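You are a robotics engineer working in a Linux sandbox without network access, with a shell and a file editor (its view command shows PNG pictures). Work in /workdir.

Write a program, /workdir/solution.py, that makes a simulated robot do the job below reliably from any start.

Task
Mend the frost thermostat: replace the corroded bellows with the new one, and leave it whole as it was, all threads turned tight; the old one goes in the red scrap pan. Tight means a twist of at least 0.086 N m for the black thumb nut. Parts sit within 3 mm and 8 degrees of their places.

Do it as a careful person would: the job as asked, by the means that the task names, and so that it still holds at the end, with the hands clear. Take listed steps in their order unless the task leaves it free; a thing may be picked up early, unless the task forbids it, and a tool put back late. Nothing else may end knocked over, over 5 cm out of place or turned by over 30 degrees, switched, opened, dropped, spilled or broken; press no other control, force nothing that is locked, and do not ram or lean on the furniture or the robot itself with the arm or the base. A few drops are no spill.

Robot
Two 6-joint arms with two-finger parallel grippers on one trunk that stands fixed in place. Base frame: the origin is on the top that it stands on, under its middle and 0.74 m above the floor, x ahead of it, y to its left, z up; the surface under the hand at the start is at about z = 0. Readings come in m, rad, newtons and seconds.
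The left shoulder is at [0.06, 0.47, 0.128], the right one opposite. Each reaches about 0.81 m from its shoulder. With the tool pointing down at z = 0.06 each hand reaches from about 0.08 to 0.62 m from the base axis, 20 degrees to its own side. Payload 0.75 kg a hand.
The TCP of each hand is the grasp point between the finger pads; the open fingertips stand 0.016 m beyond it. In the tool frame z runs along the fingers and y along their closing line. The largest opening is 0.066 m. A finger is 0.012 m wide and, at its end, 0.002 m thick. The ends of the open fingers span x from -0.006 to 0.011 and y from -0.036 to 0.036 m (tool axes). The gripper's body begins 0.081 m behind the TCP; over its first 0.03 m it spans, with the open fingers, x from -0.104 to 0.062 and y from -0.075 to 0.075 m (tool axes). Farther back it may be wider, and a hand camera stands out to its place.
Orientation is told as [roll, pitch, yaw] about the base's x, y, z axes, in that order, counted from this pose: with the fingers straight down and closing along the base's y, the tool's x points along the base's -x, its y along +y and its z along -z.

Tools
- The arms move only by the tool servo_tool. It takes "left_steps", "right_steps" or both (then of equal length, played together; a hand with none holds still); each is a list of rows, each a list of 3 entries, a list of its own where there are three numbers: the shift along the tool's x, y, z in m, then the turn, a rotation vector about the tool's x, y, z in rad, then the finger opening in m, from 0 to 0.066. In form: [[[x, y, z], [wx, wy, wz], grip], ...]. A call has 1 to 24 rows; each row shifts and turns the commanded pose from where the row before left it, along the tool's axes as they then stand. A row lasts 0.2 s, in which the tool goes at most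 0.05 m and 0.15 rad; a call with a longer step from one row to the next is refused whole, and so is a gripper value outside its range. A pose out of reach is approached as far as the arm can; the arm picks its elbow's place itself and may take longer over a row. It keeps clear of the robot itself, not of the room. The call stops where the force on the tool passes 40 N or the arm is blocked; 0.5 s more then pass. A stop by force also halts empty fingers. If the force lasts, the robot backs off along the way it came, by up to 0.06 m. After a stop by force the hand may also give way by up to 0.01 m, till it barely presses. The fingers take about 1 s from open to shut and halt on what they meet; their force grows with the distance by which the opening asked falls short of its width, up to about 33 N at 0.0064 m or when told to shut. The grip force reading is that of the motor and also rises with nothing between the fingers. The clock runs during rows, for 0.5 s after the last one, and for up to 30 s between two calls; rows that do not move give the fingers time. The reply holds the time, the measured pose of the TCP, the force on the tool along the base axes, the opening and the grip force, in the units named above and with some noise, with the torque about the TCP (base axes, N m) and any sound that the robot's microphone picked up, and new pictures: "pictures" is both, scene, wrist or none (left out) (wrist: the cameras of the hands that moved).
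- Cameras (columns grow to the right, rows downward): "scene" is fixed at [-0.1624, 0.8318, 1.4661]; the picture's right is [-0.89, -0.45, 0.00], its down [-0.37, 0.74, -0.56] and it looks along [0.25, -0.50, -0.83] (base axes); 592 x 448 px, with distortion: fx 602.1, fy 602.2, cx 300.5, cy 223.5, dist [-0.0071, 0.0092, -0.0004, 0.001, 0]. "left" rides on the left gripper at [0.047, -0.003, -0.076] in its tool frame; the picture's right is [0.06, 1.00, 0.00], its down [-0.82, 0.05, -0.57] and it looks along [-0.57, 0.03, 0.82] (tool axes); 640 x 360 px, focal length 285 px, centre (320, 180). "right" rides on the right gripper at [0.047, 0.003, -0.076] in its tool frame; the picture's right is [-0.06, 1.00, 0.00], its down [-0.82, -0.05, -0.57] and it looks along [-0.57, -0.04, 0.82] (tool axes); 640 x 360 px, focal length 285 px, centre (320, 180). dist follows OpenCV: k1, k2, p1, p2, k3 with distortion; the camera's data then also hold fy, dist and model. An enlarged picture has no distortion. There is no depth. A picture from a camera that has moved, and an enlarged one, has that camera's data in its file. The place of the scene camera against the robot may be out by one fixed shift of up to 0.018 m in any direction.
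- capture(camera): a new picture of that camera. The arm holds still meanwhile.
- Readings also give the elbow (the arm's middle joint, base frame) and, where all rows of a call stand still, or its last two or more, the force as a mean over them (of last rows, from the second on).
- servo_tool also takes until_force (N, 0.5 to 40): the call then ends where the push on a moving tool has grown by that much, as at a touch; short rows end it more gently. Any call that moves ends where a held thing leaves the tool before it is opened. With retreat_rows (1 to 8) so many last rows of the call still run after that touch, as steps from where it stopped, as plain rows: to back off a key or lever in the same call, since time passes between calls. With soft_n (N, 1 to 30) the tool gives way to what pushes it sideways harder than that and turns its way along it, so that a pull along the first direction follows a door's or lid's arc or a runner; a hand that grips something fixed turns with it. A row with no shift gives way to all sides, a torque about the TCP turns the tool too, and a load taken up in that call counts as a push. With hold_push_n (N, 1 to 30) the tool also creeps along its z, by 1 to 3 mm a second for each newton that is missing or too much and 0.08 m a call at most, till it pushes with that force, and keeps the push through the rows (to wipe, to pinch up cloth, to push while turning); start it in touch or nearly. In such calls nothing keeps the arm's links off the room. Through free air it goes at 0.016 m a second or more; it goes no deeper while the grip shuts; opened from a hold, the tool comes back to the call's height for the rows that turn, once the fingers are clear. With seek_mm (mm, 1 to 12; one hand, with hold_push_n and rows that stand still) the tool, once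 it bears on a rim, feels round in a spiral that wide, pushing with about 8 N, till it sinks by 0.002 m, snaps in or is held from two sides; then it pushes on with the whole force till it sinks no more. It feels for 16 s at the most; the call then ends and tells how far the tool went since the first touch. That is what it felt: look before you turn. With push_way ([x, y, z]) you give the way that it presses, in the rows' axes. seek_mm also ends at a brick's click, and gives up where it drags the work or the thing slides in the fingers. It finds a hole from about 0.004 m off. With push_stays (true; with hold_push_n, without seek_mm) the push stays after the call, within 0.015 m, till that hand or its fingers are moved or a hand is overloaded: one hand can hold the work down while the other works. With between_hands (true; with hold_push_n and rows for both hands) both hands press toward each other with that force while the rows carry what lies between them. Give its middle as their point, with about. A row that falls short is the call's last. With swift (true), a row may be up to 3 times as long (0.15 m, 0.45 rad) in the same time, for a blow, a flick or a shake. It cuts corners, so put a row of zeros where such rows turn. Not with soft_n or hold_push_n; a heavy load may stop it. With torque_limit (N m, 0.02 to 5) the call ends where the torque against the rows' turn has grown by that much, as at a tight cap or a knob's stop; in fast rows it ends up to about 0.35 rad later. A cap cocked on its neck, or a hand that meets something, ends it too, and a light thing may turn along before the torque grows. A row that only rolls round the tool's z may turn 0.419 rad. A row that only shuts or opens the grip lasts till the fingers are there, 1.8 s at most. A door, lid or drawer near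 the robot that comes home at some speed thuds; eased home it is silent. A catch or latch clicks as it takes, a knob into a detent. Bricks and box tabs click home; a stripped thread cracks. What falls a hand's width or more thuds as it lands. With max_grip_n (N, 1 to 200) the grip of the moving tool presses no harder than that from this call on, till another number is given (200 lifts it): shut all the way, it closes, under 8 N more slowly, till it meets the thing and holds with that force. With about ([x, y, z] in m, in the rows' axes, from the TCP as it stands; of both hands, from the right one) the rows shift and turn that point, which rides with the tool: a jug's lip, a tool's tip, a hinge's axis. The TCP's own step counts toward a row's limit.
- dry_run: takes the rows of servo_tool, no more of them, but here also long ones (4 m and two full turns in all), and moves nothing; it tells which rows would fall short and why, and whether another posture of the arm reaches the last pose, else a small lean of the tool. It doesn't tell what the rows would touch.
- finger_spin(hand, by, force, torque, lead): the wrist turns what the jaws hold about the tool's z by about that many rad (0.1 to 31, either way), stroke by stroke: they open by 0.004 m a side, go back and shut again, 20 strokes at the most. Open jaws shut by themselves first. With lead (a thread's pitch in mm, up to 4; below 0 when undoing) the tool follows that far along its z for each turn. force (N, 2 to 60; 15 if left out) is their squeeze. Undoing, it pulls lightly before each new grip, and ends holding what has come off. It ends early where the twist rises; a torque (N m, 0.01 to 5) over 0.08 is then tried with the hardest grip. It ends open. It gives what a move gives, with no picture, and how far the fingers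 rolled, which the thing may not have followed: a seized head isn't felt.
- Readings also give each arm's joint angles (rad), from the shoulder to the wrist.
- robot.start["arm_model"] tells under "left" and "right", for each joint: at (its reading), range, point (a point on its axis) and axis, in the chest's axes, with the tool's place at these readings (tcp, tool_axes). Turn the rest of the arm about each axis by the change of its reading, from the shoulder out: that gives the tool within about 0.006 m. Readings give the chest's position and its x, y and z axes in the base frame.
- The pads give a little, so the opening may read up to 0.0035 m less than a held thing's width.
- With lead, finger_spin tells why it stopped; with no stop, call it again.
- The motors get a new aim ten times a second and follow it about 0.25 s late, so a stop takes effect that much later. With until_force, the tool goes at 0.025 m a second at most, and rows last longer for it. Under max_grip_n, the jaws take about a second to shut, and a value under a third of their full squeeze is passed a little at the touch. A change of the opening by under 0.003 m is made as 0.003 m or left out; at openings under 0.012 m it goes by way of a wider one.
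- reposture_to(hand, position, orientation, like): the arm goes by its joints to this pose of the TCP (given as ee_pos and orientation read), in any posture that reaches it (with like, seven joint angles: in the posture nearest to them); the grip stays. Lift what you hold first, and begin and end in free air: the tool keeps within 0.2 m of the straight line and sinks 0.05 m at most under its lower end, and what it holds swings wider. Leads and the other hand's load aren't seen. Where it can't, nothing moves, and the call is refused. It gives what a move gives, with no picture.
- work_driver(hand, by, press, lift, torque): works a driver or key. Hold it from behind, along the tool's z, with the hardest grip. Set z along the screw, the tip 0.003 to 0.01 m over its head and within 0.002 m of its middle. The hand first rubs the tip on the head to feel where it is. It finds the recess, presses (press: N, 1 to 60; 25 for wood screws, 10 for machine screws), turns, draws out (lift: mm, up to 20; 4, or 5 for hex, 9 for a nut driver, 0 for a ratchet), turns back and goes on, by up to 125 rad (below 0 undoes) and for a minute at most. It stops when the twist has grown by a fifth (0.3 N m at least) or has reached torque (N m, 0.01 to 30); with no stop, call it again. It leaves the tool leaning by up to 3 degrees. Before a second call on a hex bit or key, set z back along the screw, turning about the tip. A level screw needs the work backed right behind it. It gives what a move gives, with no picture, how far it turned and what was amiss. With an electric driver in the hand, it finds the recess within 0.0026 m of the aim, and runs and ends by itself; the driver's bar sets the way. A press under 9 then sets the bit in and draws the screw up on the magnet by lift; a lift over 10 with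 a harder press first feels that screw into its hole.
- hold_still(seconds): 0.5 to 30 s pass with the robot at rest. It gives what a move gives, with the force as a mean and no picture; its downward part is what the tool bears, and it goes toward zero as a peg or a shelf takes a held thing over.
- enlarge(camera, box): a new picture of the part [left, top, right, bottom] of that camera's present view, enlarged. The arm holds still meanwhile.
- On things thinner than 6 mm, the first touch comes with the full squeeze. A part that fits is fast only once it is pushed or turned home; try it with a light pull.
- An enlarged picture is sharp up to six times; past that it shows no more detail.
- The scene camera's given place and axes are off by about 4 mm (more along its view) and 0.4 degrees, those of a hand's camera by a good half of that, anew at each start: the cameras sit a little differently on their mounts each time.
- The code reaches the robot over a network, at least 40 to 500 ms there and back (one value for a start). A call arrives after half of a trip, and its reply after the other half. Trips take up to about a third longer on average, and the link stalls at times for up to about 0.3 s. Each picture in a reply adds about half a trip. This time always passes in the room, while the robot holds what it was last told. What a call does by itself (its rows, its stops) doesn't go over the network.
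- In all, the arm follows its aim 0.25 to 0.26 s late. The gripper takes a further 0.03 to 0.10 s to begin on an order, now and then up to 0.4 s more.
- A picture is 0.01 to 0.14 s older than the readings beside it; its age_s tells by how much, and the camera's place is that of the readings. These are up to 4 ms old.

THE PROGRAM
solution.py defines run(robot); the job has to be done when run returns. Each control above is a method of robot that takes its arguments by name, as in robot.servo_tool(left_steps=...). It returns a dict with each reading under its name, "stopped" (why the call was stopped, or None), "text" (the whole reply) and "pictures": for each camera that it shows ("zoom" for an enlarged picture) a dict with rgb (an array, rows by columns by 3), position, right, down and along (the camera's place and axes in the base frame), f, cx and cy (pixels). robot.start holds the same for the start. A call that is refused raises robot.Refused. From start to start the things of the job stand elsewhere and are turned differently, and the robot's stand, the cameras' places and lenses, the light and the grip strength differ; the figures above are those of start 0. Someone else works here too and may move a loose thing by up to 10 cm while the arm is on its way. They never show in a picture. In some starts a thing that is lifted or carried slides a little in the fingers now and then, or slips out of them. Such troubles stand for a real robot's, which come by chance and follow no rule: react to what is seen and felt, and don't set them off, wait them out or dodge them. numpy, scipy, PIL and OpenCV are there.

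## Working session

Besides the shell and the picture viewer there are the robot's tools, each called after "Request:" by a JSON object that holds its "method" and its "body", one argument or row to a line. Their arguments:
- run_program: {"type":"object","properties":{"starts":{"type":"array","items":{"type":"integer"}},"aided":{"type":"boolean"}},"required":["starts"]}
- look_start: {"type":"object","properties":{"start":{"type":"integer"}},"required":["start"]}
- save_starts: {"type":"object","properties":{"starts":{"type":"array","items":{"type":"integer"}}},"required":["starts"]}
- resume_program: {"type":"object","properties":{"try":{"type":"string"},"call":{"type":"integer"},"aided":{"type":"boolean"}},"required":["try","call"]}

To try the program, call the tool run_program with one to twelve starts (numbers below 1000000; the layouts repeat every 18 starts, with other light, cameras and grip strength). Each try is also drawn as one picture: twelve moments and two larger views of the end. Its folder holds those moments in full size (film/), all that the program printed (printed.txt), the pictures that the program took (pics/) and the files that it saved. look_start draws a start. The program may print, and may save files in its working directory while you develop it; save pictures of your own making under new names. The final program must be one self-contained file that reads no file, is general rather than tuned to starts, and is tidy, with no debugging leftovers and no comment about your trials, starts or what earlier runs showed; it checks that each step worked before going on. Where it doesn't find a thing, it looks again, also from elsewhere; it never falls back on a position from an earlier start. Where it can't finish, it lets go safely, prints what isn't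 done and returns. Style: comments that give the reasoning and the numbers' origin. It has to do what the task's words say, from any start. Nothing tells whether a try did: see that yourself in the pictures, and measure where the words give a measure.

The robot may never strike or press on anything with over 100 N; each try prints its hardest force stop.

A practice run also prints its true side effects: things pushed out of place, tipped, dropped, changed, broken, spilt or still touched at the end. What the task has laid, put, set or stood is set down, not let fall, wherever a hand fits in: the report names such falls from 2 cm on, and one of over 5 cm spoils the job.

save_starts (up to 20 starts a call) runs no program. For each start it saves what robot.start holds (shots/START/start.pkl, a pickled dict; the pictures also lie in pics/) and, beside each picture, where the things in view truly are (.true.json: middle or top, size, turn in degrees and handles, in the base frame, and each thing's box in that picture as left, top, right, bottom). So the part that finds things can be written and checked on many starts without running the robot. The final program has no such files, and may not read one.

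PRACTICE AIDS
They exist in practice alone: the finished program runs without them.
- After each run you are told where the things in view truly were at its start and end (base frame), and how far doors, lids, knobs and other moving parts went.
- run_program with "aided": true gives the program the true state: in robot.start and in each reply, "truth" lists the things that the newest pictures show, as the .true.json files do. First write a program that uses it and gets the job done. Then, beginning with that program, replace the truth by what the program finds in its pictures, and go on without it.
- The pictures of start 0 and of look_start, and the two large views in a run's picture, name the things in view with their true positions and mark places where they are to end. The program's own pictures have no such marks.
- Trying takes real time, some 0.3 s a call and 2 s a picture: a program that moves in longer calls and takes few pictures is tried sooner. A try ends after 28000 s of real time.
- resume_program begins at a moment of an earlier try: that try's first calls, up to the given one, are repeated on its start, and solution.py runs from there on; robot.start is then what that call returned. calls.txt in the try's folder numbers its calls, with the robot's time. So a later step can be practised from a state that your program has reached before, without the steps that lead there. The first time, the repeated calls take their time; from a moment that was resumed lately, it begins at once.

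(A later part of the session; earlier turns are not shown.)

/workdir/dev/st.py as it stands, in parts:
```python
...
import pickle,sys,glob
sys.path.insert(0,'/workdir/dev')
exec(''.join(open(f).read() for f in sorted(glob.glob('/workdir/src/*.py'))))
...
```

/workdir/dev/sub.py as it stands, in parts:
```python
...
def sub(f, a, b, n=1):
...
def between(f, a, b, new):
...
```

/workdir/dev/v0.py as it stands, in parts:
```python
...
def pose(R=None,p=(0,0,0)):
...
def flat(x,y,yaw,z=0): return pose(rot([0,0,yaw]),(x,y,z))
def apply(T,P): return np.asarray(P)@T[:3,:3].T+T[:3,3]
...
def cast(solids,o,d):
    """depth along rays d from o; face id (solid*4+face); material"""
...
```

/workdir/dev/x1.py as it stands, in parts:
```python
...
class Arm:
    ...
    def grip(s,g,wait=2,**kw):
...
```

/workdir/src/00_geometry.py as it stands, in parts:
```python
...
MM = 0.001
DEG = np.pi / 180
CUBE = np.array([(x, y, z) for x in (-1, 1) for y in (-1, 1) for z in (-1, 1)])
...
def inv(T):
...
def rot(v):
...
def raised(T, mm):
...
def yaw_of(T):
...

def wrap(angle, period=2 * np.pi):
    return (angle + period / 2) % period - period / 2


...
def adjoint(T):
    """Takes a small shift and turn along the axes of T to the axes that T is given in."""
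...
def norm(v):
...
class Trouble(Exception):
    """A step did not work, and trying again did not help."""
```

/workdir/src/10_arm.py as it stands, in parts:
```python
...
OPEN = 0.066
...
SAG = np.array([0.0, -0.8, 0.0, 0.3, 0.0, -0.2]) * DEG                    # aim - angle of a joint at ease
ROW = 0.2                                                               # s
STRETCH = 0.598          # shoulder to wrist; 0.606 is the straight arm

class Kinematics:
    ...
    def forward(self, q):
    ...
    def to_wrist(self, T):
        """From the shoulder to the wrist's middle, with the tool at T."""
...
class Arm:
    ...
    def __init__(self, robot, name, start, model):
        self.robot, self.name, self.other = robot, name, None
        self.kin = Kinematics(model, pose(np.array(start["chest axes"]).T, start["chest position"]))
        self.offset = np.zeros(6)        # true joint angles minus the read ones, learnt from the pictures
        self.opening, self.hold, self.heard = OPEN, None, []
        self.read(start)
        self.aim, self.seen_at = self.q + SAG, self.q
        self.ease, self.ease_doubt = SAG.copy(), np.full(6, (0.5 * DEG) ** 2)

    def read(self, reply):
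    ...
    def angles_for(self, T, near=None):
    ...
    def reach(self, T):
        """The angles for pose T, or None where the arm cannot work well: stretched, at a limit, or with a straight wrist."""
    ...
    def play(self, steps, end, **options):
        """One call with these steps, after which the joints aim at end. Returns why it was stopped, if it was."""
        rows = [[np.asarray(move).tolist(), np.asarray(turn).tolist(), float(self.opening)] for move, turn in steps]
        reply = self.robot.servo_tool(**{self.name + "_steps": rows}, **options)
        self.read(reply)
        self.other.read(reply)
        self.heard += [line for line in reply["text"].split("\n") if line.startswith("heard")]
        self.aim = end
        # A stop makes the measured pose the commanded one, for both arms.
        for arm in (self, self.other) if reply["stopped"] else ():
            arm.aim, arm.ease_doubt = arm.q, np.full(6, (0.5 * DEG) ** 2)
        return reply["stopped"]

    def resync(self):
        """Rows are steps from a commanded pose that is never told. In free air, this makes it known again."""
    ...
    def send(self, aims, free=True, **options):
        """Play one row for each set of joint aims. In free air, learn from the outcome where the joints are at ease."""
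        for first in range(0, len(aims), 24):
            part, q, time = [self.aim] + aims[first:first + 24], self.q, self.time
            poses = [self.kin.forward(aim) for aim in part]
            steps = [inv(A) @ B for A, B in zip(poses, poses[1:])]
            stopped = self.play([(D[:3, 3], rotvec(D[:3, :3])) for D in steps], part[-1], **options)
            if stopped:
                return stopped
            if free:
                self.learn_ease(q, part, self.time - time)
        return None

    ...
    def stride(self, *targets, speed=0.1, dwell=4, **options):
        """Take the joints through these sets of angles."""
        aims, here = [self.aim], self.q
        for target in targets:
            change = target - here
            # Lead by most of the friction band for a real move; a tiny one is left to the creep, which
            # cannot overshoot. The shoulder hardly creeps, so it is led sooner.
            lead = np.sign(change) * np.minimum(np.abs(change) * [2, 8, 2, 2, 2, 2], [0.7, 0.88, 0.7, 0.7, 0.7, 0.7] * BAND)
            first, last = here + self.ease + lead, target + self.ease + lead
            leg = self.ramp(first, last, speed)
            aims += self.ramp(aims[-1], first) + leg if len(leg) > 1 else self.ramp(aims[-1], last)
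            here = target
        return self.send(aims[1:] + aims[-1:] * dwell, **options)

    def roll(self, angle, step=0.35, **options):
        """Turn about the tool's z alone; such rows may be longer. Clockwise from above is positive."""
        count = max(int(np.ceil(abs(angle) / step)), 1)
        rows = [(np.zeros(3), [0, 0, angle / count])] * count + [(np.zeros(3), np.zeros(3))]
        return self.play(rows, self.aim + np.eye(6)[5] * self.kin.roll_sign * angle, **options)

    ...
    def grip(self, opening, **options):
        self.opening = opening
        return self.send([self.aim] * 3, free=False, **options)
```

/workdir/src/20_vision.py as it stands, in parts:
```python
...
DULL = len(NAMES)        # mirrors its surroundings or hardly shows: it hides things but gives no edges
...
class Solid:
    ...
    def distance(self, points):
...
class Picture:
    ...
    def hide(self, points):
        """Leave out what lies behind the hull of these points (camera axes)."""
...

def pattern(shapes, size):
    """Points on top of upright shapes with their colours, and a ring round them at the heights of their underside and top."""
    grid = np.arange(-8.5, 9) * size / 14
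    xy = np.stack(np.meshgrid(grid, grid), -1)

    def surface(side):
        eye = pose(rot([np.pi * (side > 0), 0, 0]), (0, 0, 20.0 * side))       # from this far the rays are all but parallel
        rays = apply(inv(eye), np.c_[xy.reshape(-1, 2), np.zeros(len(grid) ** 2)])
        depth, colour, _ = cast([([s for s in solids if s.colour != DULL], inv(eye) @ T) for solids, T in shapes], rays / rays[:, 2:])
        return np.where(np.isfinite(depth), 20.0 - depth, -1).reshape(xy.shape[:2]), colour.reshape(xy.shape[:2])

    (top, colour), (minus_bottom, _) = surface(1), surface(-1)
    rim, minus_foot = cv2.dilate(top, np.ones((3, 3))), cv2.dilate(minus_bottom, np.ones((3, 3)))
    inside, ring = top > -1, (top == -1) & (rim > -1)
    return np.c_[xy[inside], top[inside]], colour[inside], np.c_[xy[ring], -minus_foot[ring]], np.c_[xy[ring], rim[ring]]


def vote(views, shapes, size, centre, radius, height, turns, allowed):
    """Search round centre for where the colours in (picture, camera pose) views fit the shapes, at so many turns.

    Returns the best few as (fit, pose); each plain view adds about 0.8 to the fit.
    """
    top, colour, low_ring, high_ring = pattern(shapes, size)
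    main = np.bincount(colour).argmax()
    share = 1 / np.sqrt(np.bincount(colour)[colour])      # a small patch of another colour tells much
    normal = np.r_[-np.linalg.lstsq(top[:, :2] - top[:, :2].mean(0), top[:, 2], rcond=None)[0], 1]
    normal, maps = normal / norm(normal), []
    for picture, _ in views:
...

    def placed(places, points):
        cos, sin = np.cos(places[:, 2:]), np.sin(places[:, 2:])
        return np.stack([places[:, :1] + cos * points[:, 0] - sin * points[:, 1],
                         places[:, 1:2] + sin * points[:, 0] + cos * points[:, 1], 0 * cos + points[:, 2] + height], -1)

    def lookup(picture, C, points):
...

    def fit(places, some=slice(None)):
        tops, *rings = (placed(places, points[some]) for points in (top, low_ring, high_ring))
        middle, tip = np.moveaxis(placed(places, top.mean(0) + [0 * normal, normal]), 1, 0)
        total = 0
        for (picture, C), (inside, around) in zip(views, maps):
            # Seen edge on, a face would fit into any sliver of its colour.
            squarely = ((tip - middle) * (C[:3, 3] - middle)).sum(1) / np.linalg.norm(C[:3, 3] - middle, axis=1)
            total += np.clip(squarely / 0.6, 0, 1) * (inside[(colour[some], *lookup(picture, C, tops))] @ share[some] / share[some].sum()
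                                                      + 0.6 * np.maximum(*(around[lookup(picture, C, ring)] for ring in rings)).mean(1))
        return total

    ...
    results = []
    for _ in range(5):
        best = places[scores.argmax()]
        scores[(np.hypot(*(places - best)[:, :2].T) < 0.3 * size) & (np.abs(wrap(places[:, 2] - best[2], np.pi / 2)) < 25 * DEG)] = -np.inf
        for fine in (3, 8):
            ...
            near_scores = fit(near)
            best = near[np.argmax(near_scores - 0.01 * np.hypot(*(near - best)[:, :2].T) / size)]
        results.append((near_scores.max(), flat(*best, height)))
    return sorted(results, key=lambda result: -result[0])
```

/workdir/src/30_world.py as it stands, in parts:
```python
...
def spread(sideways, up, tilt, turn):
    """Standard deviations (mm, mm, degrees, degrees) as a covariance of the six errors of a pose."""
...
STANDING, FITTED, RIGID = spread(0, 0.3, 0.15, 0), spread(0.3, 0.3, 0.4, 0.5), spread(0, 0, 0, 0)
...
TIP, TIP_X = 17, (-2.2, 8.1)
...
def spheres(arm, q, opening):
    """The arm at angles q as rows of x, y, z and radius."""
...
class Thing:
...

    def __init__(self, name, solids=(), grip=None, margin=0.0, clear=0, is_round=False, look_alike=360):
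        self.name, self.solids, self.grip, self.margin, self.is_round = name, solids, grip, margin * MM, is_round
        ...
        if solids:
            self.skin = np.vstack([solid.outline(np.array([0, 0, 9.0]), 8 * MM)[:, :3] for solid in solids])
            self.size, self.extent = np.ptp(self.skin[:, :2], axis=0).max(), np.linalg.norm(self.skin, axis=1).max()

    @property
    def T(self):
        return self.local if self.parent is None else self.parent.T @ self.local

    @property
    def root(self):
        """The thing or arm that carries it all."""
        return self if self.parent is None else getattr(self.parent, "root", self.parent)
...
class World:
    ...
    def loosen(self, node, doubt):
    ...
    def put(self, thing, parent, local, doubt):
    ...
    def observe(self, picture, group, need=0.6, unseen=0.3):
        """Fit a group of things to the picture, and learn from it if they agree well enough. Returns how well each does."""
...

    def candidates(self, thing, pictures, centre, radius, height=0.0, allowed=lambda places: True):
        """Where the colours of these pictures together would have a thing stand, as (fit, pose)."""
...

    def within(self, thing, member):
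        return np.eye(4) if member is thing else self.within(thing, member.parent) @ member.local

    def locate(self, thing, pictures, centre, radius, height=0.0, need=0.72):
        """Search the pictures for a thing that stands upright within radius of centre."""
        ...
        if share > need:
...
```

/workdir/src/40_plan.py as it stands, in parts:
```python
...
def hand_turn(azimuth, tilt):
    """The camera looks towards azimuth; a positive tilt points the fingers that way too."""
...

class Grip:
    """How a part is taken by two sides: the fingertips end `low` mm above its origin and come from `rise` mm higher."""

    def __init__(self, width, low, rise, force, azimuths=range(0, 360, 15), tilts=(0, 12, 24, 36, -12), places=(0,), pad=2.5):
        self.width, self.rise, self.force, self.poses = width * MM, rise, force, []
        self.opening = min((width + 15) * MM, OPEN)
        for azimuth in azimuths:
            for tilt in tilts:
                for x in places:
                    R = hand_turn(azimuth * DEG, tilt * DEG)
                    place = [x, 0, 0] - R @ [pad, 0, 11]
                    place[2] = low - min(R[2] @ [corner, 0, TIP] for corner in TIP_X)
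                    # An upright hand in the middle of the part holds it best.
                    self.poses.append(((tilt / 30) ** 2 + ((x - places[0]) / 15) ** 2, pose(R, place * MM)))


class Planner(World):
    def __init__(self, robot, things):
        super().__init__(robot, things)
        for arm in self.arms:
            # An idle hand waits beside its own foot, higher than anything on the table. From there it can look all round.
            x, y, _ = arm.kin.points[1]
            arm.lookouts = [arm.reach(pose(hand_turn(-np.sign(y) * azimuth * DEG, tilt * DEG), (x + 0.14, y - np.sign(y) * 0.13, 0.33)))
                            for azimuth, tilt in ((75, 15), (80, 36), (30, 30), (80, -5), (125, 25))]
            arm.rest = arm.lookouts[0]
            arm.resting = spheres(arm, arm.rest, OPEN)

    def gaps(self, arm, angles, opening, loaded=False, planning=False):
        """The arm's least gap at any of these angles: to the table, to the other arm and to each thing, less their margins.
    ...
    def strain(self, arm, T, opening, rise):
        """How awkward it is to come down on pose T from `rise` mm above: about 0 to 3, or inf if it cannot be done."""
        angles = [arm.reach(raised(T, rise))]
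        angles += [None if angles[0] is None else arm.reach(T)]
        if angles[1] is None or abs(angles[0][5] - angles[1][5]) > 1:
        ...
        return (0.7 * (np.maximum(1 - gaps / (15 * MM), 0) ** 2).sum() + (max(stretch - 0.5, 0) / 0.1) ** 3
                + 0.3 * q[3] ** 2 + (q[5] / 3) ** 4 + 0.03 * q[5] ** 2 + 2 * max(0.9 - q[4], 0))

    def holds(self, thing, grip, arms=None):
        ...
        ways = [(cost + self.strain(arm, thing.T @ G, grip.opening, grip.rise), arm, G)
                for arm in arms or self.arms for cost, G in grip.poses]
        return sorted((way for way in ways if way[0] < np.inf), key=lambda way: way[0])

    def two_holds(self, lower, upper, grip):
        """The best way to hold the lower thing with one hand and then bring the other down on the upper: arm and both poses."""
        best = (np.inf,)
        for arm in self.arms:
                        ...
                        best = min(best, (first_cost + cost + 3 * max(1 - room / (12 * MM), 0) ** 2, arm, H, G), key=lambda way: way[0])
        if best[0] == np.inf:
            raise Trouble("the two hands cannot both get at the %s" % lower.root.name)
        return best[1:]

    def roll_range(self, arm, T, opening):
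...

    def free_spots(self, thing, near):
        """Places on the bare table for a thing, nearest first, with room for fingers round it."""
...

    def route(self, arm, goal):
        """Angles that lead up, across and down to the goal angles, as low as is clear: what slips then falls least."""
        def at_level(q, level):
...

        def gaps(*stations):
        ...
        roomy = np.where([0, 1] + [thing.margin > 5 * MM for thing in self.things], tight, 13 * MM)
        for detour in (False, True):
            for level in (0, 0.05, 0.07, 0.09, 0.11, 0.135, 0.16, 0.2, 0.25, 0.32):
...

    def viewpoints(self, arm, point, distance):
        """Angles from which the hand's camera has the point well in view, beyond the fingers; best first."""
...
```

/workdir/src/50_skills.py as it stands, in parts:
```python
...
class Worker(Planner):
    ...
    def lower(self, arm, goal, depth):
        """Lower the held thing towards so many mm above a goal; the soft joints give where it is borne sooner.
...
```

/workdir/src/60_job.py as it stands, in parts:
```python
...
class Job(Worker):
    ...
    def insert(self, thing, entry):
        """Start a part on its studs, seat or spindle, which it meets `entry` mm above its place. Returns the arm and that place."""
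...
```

View /tmp/m.png

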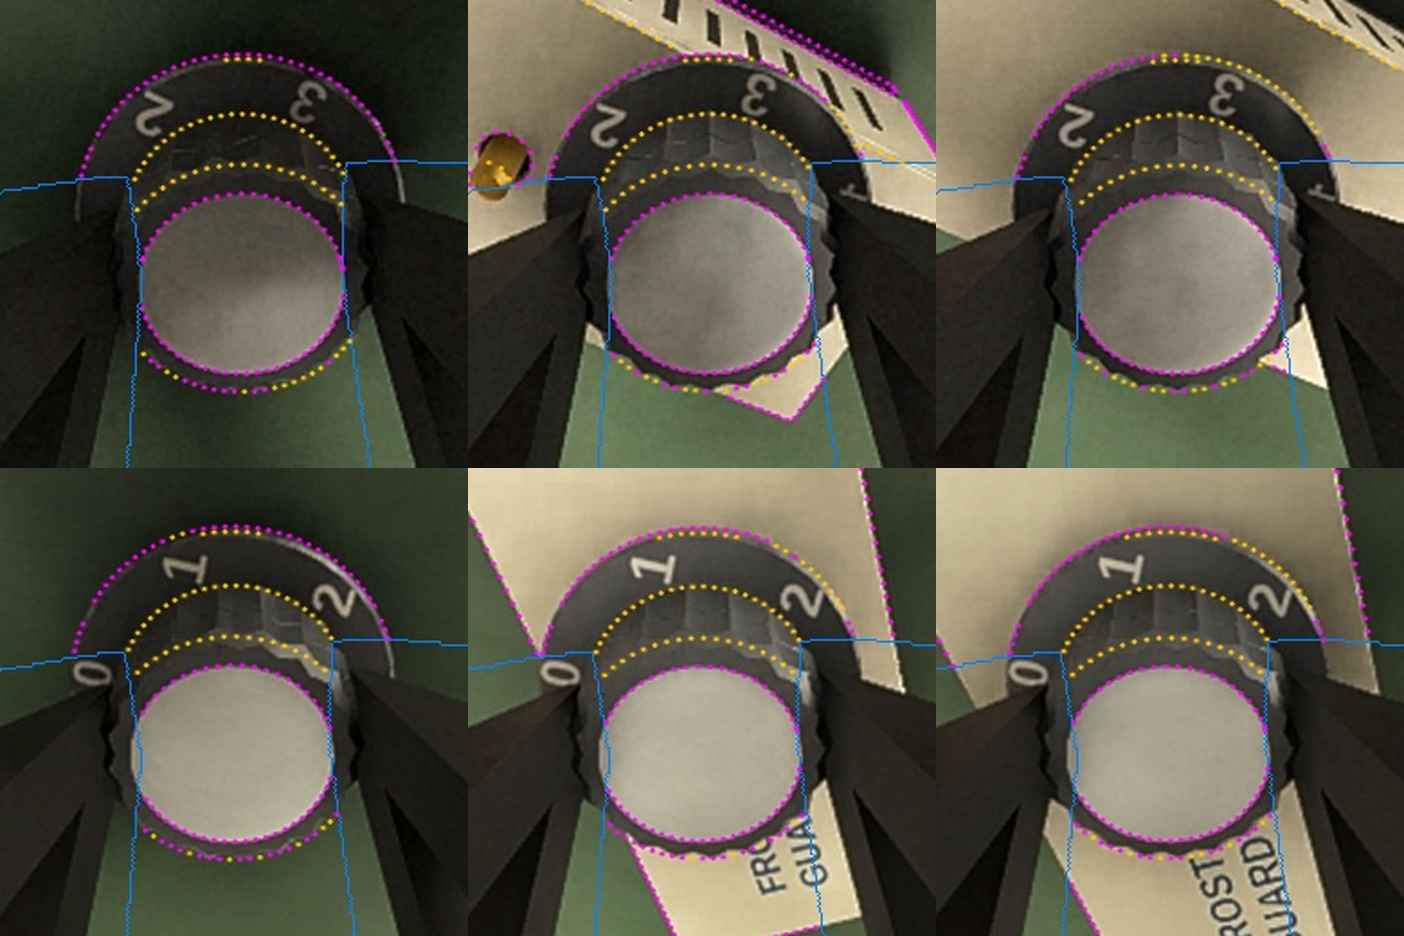

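```bash
cd /workdir && rm -rf dev/src_052 && cp -r src dev/src_052 && python3 - <<'E'
import sys;sys.path.insert(0,'/workdir/dev');from sub import *
# ---- geometry
sub('00','''def wrap(''','''def tilt_of(T):
    return np.arccos(np.clip(T[2, 2], -1, 1))


def wrap(''')
# ---- arm
sub('10','''        self.opening, self.hold, self.heard = OPEN, None, []
''','''        self.opening, self.told_opening, self.hold, self.heard = OPEN, OPEN, None, ""
''')
between('10','''        rows = [[np.asarray(move)''','''        self.aim = end
''','''        # A row that only works the fingers lasts till they are there; they go first, so that they drag nothing along.
        steps = [STILL] * (self.opening != self.told_opening) + steps
        rows = [[np.asarray(move).tolist(), np.asarray(turn).tolist(), float(self.opening)] for move, turn in steps]
        reply = self.robot.servo_tool(**{self.name + "_steps": rows}, **options)
        self.read(reply)
        self.other.read(reply)
        self.heard += " ".join(line for line in reply["text"].split("\\n") if line.startswith("heard"))
        self.told_opening = self.opening
''')
sub('10','''        return reply["stopped"]

    def resync''','''        if "left the tool" in str(reply["stopped"]):
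            raise Trouble("something has slipped from the %s hand" % self.name)
        return reply["stopped"]

    def resync''')
sub('10','''ROW = 0.2                                                               # s
''','''ROW, STILL = 0.2, (np.zeros(3), np.zeros(3))                            # s; a row that does not move
''')
sub('10','''        for first in range(0, len(aims), 24):
            part, q, time = [self.aim] + aims[first:first + 24], self.q, self.time''','''        for first in range(0, len(aims), 23):
            part, q, time = [self.aim] + aims[first:first + 23], self.q, self.time''')
sub('10','''        for target in targets:
            change = target - here
''','''        for target in np.clip(targets, *(self.kin.limits + [0.04, -0.04]).T):
            change = target - here
''')
sub('10',''' * count + [(np.zeros(3), np.zeros(3))]''',''' * count + [STILL]''')
sub('10','''        return self.send([self.aim] * 3, free=False, **options)''','''        return self.send([self.aim] * 2, free=False, **options)''')
# ---- vision
between('20','def pattern(','    rim, minus_foot','''def surface(shapes, xy, side=1):
    """The height (-1 where there is none) and the colour of the shapes' top at these places; with side -1, their depth from below."""
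    eye = pose(rot([np.pi * (side > 0), 0, 0]), (0, 0, 100.0 * side))       # from this far the rays are all but parallel
    rays = apply(inv(eye), np.c_[xy.reshape(-1, 2), np.zeros(xy.size // 2)])
    depth, colour, _ = cast([(solids, inv(eye) @ T) for solids, T in shapes], rays / rays[:, 2:])
    return np.where(np.isfinite(depth), 100.0 - depth, -1).reshape(xy.shape[:-1]), colour.reshape(xy.shape[:-1])


def pattern(shapes, size):
    """Points on top of the shapes with their colours, and a ring round them at the heights of their underside and top."""
    grid = np.arange(-8.5, 9) * size / 14
    xy = np.stack(np.meshgrid(grid, grid), -1)
    shapes = [([solid for solid in solids if solid.colour != DULL], T) for solids, T in shapes]
    (top, colour), (minus_bottom, _) = surface(shapes, xy), surface(shapes, xy, -1)
''')
sub('20','''def vote(views, shapes, size, centre, radius, height, turns, allowed):
    """Search round centre for where the colours in (picture, camera pose) views fit the shapes, at so many turns.
''','''def vote(views, shapes, size, centre, radius, ground, turns, allowed):
    """Search round centre for where the colours in (picture, camera pose) views fit the shapes, at so many turns.

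    They rest on the table or on top of the ground shapes.''')
sub('20','''    def placed(places, points):
        cos, sin = np.cos(places[:, 2:]), np.sin(places[:, 2:])
        return np.stack([places[:, :1] + cos * points[:, 0] - sin * points[:, 1],
                         places[:, 1:2] + sin * points[:, 0] + cos * points[:, 1], 0 * cos + points[:, 2] + height], -1)
''','''    def on_ground(places):
        return np.c_[places, np.maximum(surface(ground, places[:, :2])[0], 0)]

    def placed(places, points):
        x, y, yaw, z = places.T[..., None]
        return np.stack([x + np.cos(yaw) * points[:, 0] - np.sin(yaw) * points[:, 1],
                         y + np.sin(yaw) * points[:, 0] + np.cos(yaw) * points[:, 1], z + points[:, 2]], -1)
''')
sub('20','''    def fit(places, some=slice(None)):
''','''    def fit(places, some=slice(None)):
        places = on_ground(places)
''')
sub('20','''flat(*best, height)))''','''flat(*on_ground(best[None])[0])))''')
# ---- world
sub('30','''margin=0.0, clear=0, is_round=False, look_alike=360):''','''margin=0.0, clear=0, is_round=False, look_alike=360, topples=()):''')
sub('30','''np.linalg.norm(self.skin, axis=1).max()

''','''np.linalg.norm(self.skin, axis=1).max()
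            self.rests = [np.eye(4)] + [self.resting(rot(np.array(turn) * DEG)) for turn in topples]

    def resting(self, R):
        """Its pose when it is turned by R and rests on the origin."""
        skin = self.skin @ R.T
        return pose(R, -np.r_[(skin.min(0) + skin.max(0))[:2] / 2, skin[:, 2].min()])

''')
between('30','    def candidates(','    def within(','''    def candidates(self, thing, pictures, centre, radius, rest=np.eye(4), allowed=lambda places: True):
        """Where the colours of these pictures together would have a thing lie in this resting pose, as (fit, pose)."""
        family = self.family(thing)
        shapes = [(member.solids, rest @ self.within(thing, member)) for member in family]
        size = np.ptp(np.vstack([apply(T, member.skin) for member, (_, T) in zip(family, shapes)])[:, :2], axis=0).max()
        ground = [(other.solids, other.T) for other in self.things if thing.grip and other not in family and other.root not in self.arms]
        turns = 24 if not thing.is_round else 1 if abs(rest[2, 2]) > 0.99 else 12
        return [(fit, T @ rest) for fit, T in vote([(picture, picture.camera.T) for picture in pictures],
                                                   shapes, size, centre, radius, ground, turns, allowed)]

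''')
between('30','    def locate(','ZZZ','') if False else None
s=open('/workdir/src/30_world.py').read()
s=s[:s.index('    def locate(')]+'''    def guesses(self, thing, picture, centre, radius, fallen):
        """Poses that a thing may have in a picture, as (bonus, pose, doubt)."""
        for twin in self.things:
            if twin.solids is thing.solids and twin is not thing:
                picture.hide(apply(inv(picture.camera.T) @ twin.T, 1.2 * twin.skin))
        slack = 0.05 * thing.size / MM
        for rest in thing.rests if fallen else thing.rests[:1]:
            A = adjoint(inv(rest))
            for fit, T in self.candidates(thing, [picture], centre, radius, rest):
                doubt = STANDING + spread(slack, min(0.4 * (T - rest)[2, 3] / MM, 3), 0, 4 if rest is thing.rests[0] else 8)
                # Colours tell little of which way round a box stands; its edges do.
                for turn in range(0, 360, thing.look_alike) if fit > 0.4 else ():
                    yield 0.2 * fit, T @ flat(0, 0, turn * DEG), A @ doubt @ A.T
                # What has fallen may also lean on something.
                for lean in CUBE[::2] * [14, 14, 0] if fallen and fit > 0.3 and rest is thing.rests[0] else ():
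                    yield 0.2 * fit - 0.12, raised(T, slack) @ pose(rot(lean * DEG * min(0.04 / thing.size, 1))), spread(slack, 4, 8, 6)

    def locate(self, thing, pictures, centre, radius, fallen=False, enlarge=False):
        """Search the pictures for a thing within radius of centre. An enlarged picture can bear out a weak find."""
        before, trials = (thing.parent, thing.local, STANDING), []
        for picture in pictures:
            for bonus, T, doubt in self.guesses(thing, picture, centre, radius, fallen):
                self.put(thing, None, T, doubt)
                trials.append((self.observe(picture, self.family(thing), need=2)[-1], bonus, T, doubt, picture))
        share, _, T, doubt, picture = max(trials, key=lambda trial: trial[0] + trial[1], default=(0,) * 5)
        if share > (0.55 if enlarge else 0.72):
            self.put(thing, None, T, doubt + adjoint(inv(pose(T[:3, :3]))) @ spread(25, 0, 0, 4) @ adjoint(inv(pose(T[:3, :3]))).T)
            found = self.observe(picture, self.family(thing), 0.5)[-1] > (0.5 if enlarge else 0.6)
            if found and enlarge:
                self.loosen(thing, doubt)
                found = self.observe(self.picture(picture.camera, apply(thing.T, thing.skin)), self.family(thing), 0.68)[-1] > 0.68
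            if found:
                return True
        self.put(thing, *before)
        return False
'''
open('/workdir/src/30_world.py','w').write(s)
# ---- plan
between('40','class Grip:','class Planner','''class Grip:
    """How a part is taken by two sides: the fingertips end `low` mm above its origin and come from `rise` mm higher.

    A part that has toppled is taken from wherever the hand can come, with the pads `middle` mm above its origin.
    """

    def __init__(self, width, low, rise, force, azimuths=range(0, 360, 15), tilts=(0, 12, 24, 36, -12), places=(0,), pad=2.5, middle=None):
        self.width, self.rise, self.force, self.poses, self.steep = width * MM, rise, force, [], []
        self.opening = min((width + 15) * MM, OPEN)
        for azimuth in azimuths:
            for tilt in tilts:
                for x in places:
                    R = hand_turn(azimuth * DEG, tilt * DEG)
                    place = [x, 0, 0] - R @ [pad, 0, 11]
                    place[2] = low - min(R[2] @ [corner, 0, TIP] for corner in TIP_X)
                    # An upright hand in the middle of the part holds it best.
                    self.poses.append(((tilt / 30) ** 2 + ((x - places[0]) / 15) ** 2, pose(R, place * MM)))
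            for tilt in (*range(52, 181, 13), *range(-52, -180, -13)) if middle else ():
                R = hand_turn(azimuth * DEG, tilt * DEG)
                self.steep.append((3 + abs(tilt) / 8, pose(R, ([0, 0, middle] - R @ [3, 0, 13.5]) * MM)))


''')
sub('40','''        angles = [arm.reach(raised(T, rise))]
''','''        angles = [arm.reach(raised(T, rise)) if T[2, 2] < -0.65 else None]
''')
sub('40','''                + 0.3 * q[3] ** 2''','''                + (T[2, 1] / 0.15) ** 2 + 0.3 * q[3] ** 2''')
sub('40','''                for arm in arms or self.arms for cost, G in grip.poses]''','''                for arm in arms or self.arms for cost, G in grip.poses + grip.steep * (tilt_of(thing.T) > 20 * DEG)]''')
sub('40','''on the upper: arm and both poses."""
        best = (np.inf,)''','''on the upper: cost, arm and both poses."""
        best = (np.inf, None, None, None)''')
sub('40','''        if best[0] == np.inf:
            raise Trouble("the two hands cannot both get at the %s" % lower.root.name)
        return best[1:]
''','''        return best
''')
sub('40','''            arm.resting = spheres(arm, arm.rest, OPEN)
''','''            arm.resting = spheres(arm, arm.rest, OPEN)
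        self.under_hands = [arm.T[:2, 3] for arm in self.arms]
''')
between('40','    def free_spots(','    def route(','''    def room_at(self, thing, T):
        """The gap that a thing would leave to the others if it stood on the table at T."""
        points = apply(T, thing.skin[::1 + len(thing.skin) // 60] * [1, 1, 0] + [0, 0, 5 * MM])
        return min((solid.distance(apply(inv(other.T), points)).min() - other.margin for other in self.things
                    if other.root not in self.arms and other not in self.family(thing)
                    and norm(other.T[:2, 3] - T[:2, 3]) < other.extent + thing.size + 0.05 for solid in other.solids), default=1)

    def free_spots(self, thing, near, room):
        """Places on the bare table for a thing, nearest first, with room for fingers round it."""
        # It is certain that there is table only under the hands at the start, under what stands on it, and between these.
        feet = [apply(other.T, other.skin)[:, :2] for other in self.things if other.parent is None]
        hull = cv2.convexHull(np.float32(np.vstack(feet + self.under_hands + [arm.kin.points[1, :2] + 0.07 * CUBE[:, :2] for arm in self.arms])))
        line = np.arange(-0.36, 0.361, 0.015)
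        spots = np.stack(np.meshgrid(line, line), -1).reshape(-1, 2)
        for spot in spots[np.argsort(np.hypot(*spots.T))] + near:
            if (cv2.pointPolygonTest(hull, tuple(spot), True) > 0.25 * thing.size
                    and all(norm(spot - arm.kin.points[1, :2]) > 0.14 + thing.size / 2 for arm in self.arms)):
                for turn in (0,) if thing.is_round else (0, 45, -45, 90, -90):
                    T = flat(*spot, yaw_of(thing.T) + turn * DEG)
                    if self.room_at(thing, T) > room:
                        yield T

''')
between('40','''        for detour in (False, True):''','    def viewpoints(','''
        def over(start, end, detour):
            for level in (0, 0.05, 0.07, 0.09, 0.11, 0.135, 0.16, 0.2, 0.25, 0.32):
                a, b = at_level(start, level), at_level(end, level)
                if (gaps(arm.q, start, a) >= tight).all() and (gaps(b, end, goal) >= tight).all():
                    middles = [[], [np.r_[a[:5], b[5]]], [np.r_[b[:5], a[5]]]]
                    if detour:
                        middles = [[np.r_[(part * arm.rest + (1 - part) * q)[:5], roll] for q in (a, b)]
                                   for part in (0.25, 0.6, 1.0) for roll in ((a[5] + b[5]) / 2, a[5], b[5])]
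                    yield from ([start, a, *middle, b, end] for middle in middles if (gaps(a, *middle, b) >= roomy).all())

        def sidesteps(q):
            """Where something hangs over the hand, it has to go sideways first; its own side is the likeliest."""
            T = arm.kin.forward(q + arm.offset)
            home = -arm.kin.to_wrist(T) * [1, 1, 0]
            return [arm.angles_for(pose(None, rot([0, 0, turn * DEG]) @ home * 0.07 / norm(home) + [0, 0, 8 * MM]) @ T, q)
                    for turn in (0, 50, -50, 100, -100)]

        ends = [(arm.q, goal)] + [pair for a, b in zip(sidesteps(arm.q), sidesteps(goal)) for pair in ((a, goal), (arm.q, b), (a, b))]
        for start, end in ends:
            for detour in (False, True):
                for stations in over(start, end, detour):
                    return [q for q, before in zip(stations, [arm.q] + stations) if min(norm(q - before), norm(q - goal)) > 0.02] + [goal]
        raise Trouble("there is no clear way for the %s arm" % arm.name)

''')
E
cat dev/sub.py; sed -n '/def route/,/def viewpoints/p' src/40_plan.py | head -30
```

```text
import glob
def sub(f, a, b, n=1):
    path=glob.glob('/workdir/src/%s*.py'%f)[0]
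    s=open(path).read(); assert s.count(a)>=1, (path,a)
    assert n==0 or s.count(a)==1, ('many',path,a)
    open(path,'w').write(s.replace(a,b))
def between(f, a, b, new):
    path=glob.glob('/workdir/src/%s*.py'%f)[0]
    s=open(path).read(); assert s.count(a)==1,(s.count(a),a); i=s.index(a); j=s.index(b,i+1) if b else len(s)
    open(path,'w').write(s[:i]+new+s[j:])
    def route(self, arm, goal):
        """Angles that lead up, across and down to the goal angles, as low as is clear: what slips then falls least."""
        def at_level(q, level):
            T = arm.kin.forward(q + arm.offset)
            T[2, 3] = max(T[2, 3], level)
            way = arm.kin.to_wrist(T)
            T[:2, 3] -= way[:2] * max(0, 1 - np.sqrt(max(STRETCH ** 2 - way[2] ** 2, 0)) / norm(way[:2]))
            return arm.angles_for(T, q)

        def gaps(*stations):
            angles = [q for a, b in zip(stations, stations[1:])
                      for q in np.linspace(a, b, 2 + int((np.abs(b - a) * [30, 30, 25, 12, 12, 7]).max()))]
            return self.gaps(arm, angles, max(arm.width, arm.opening), True)

        # Margins already cover the tall things; over the rest keep room for the sag of the arm.
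        tight = np.minimum(np.minimum(gaps(arm.q, arm.q), gaps(goal, goal)), 0) - 1 * MM
        roomy = np.where([0, 1] + [thing.margin > 5 * MM for thing in self.things], tight, 13 * MM)

        def over(start, end, detour):
            for level in (0, 0.05, 0.07, 0.09, 0.11, 0.135, 0.16, 0.2, 0.25, 0.32):
                a, b = at_level(start, level), at_level(end, level)
                if (gaps(arm.q, start, a) >= tight).all() and (gaps(b, end, goal) >= tight).all():
                    middles = [[], [np.r_[a[:5], b[5]]], [np.r_[b[:5], a[5]]]]
                    if detour:
                        middles = [[np.r_[(part * arm.rest + (1 - part) * q)[:5], roll] for q in (a, b)]
                                   for part in (0.25, 0.6, 1.0) for roll in ((a[5] + b[5]) / 2, a[5], b[5])]
                    yield from ([start, a, *middle, b, end] for middle in middles if (gaps(a, *middle, b) >= roomy).all())

        def sidesteps(q):
            """Where something hangs over the hand, it has to go sideways first; its own side is the likeliest."""
```

```bash
cd /workdir; ls; wc -l src/*.py dev/*.py
```

```text
__pycache__
dev
pics
runs
shots
solution.py
src
start0
    86 src/00_geometry.py
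   256 src/10_arm.py
   325 src/20_vision.py
    37 src/25_parts.py
   224 src/30_world.py
   184 src/40_plan.py
   227 src/50_skills.py
   345 src/60_job.py
    54 dev/bundle.py
    14 dev/cal.py
    27 dev/cal2.py
    29 dev/cal3.py
    12 dev/cal4.py
    16 dev/dims.py
    18 dev/drift.py
    20 dev/e1.py
     9 dev/e10.py
    13 dev/e11.py
    15 dev/e12.py
    12 dev/e13.py
    13 dev/e14.py
    24 dev/e15.py
    23 dev/e16.py
    11 dev/e17.py
    17 dev/e18.py
    23 dev/e19.py
    18 dev/e2.py
    16 dev/e20.py
    12 dev/e3.py
    11 dev/e4.py
    15 dev/e5.py
    21 dev/e6.py
    23 dev/e7.py
    12 dev/e8.py
    19 dev/e9.py
    10 dev/f1.py
    77 dev/h.py
   147 dev/hook.py
    24 dev/i1.py
    25 dev/i2.py
    12 dev/i3.py
    16 dev/i4.py
    29 dev/i5.py
    63 dev/kin.py
    11 dev/kin_extra.py
    13 dev/lay.py
    20 dev/lib.py
    28 dev/m0.py
    10 dev/mkstate.py
    12 dev/mont.py
    36 dev/nt.py
    15 dev/plot.py
     2 dev/r1.py
    20 dev/replay.py
    17 dev/shares.py
    19 dev/st.py
    10 dev/sub.py
    18 dev/sv.py
    13 dev/sv2.py
    19 dev/t1.py
    23 dev/t2.py
    10 dev/t3.py
   136 dev/v0.py
   108 dev/v1.py
    15 dev/why.py
    30 dev/x0.py
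    97 dev/x1.py
  3266 total
```

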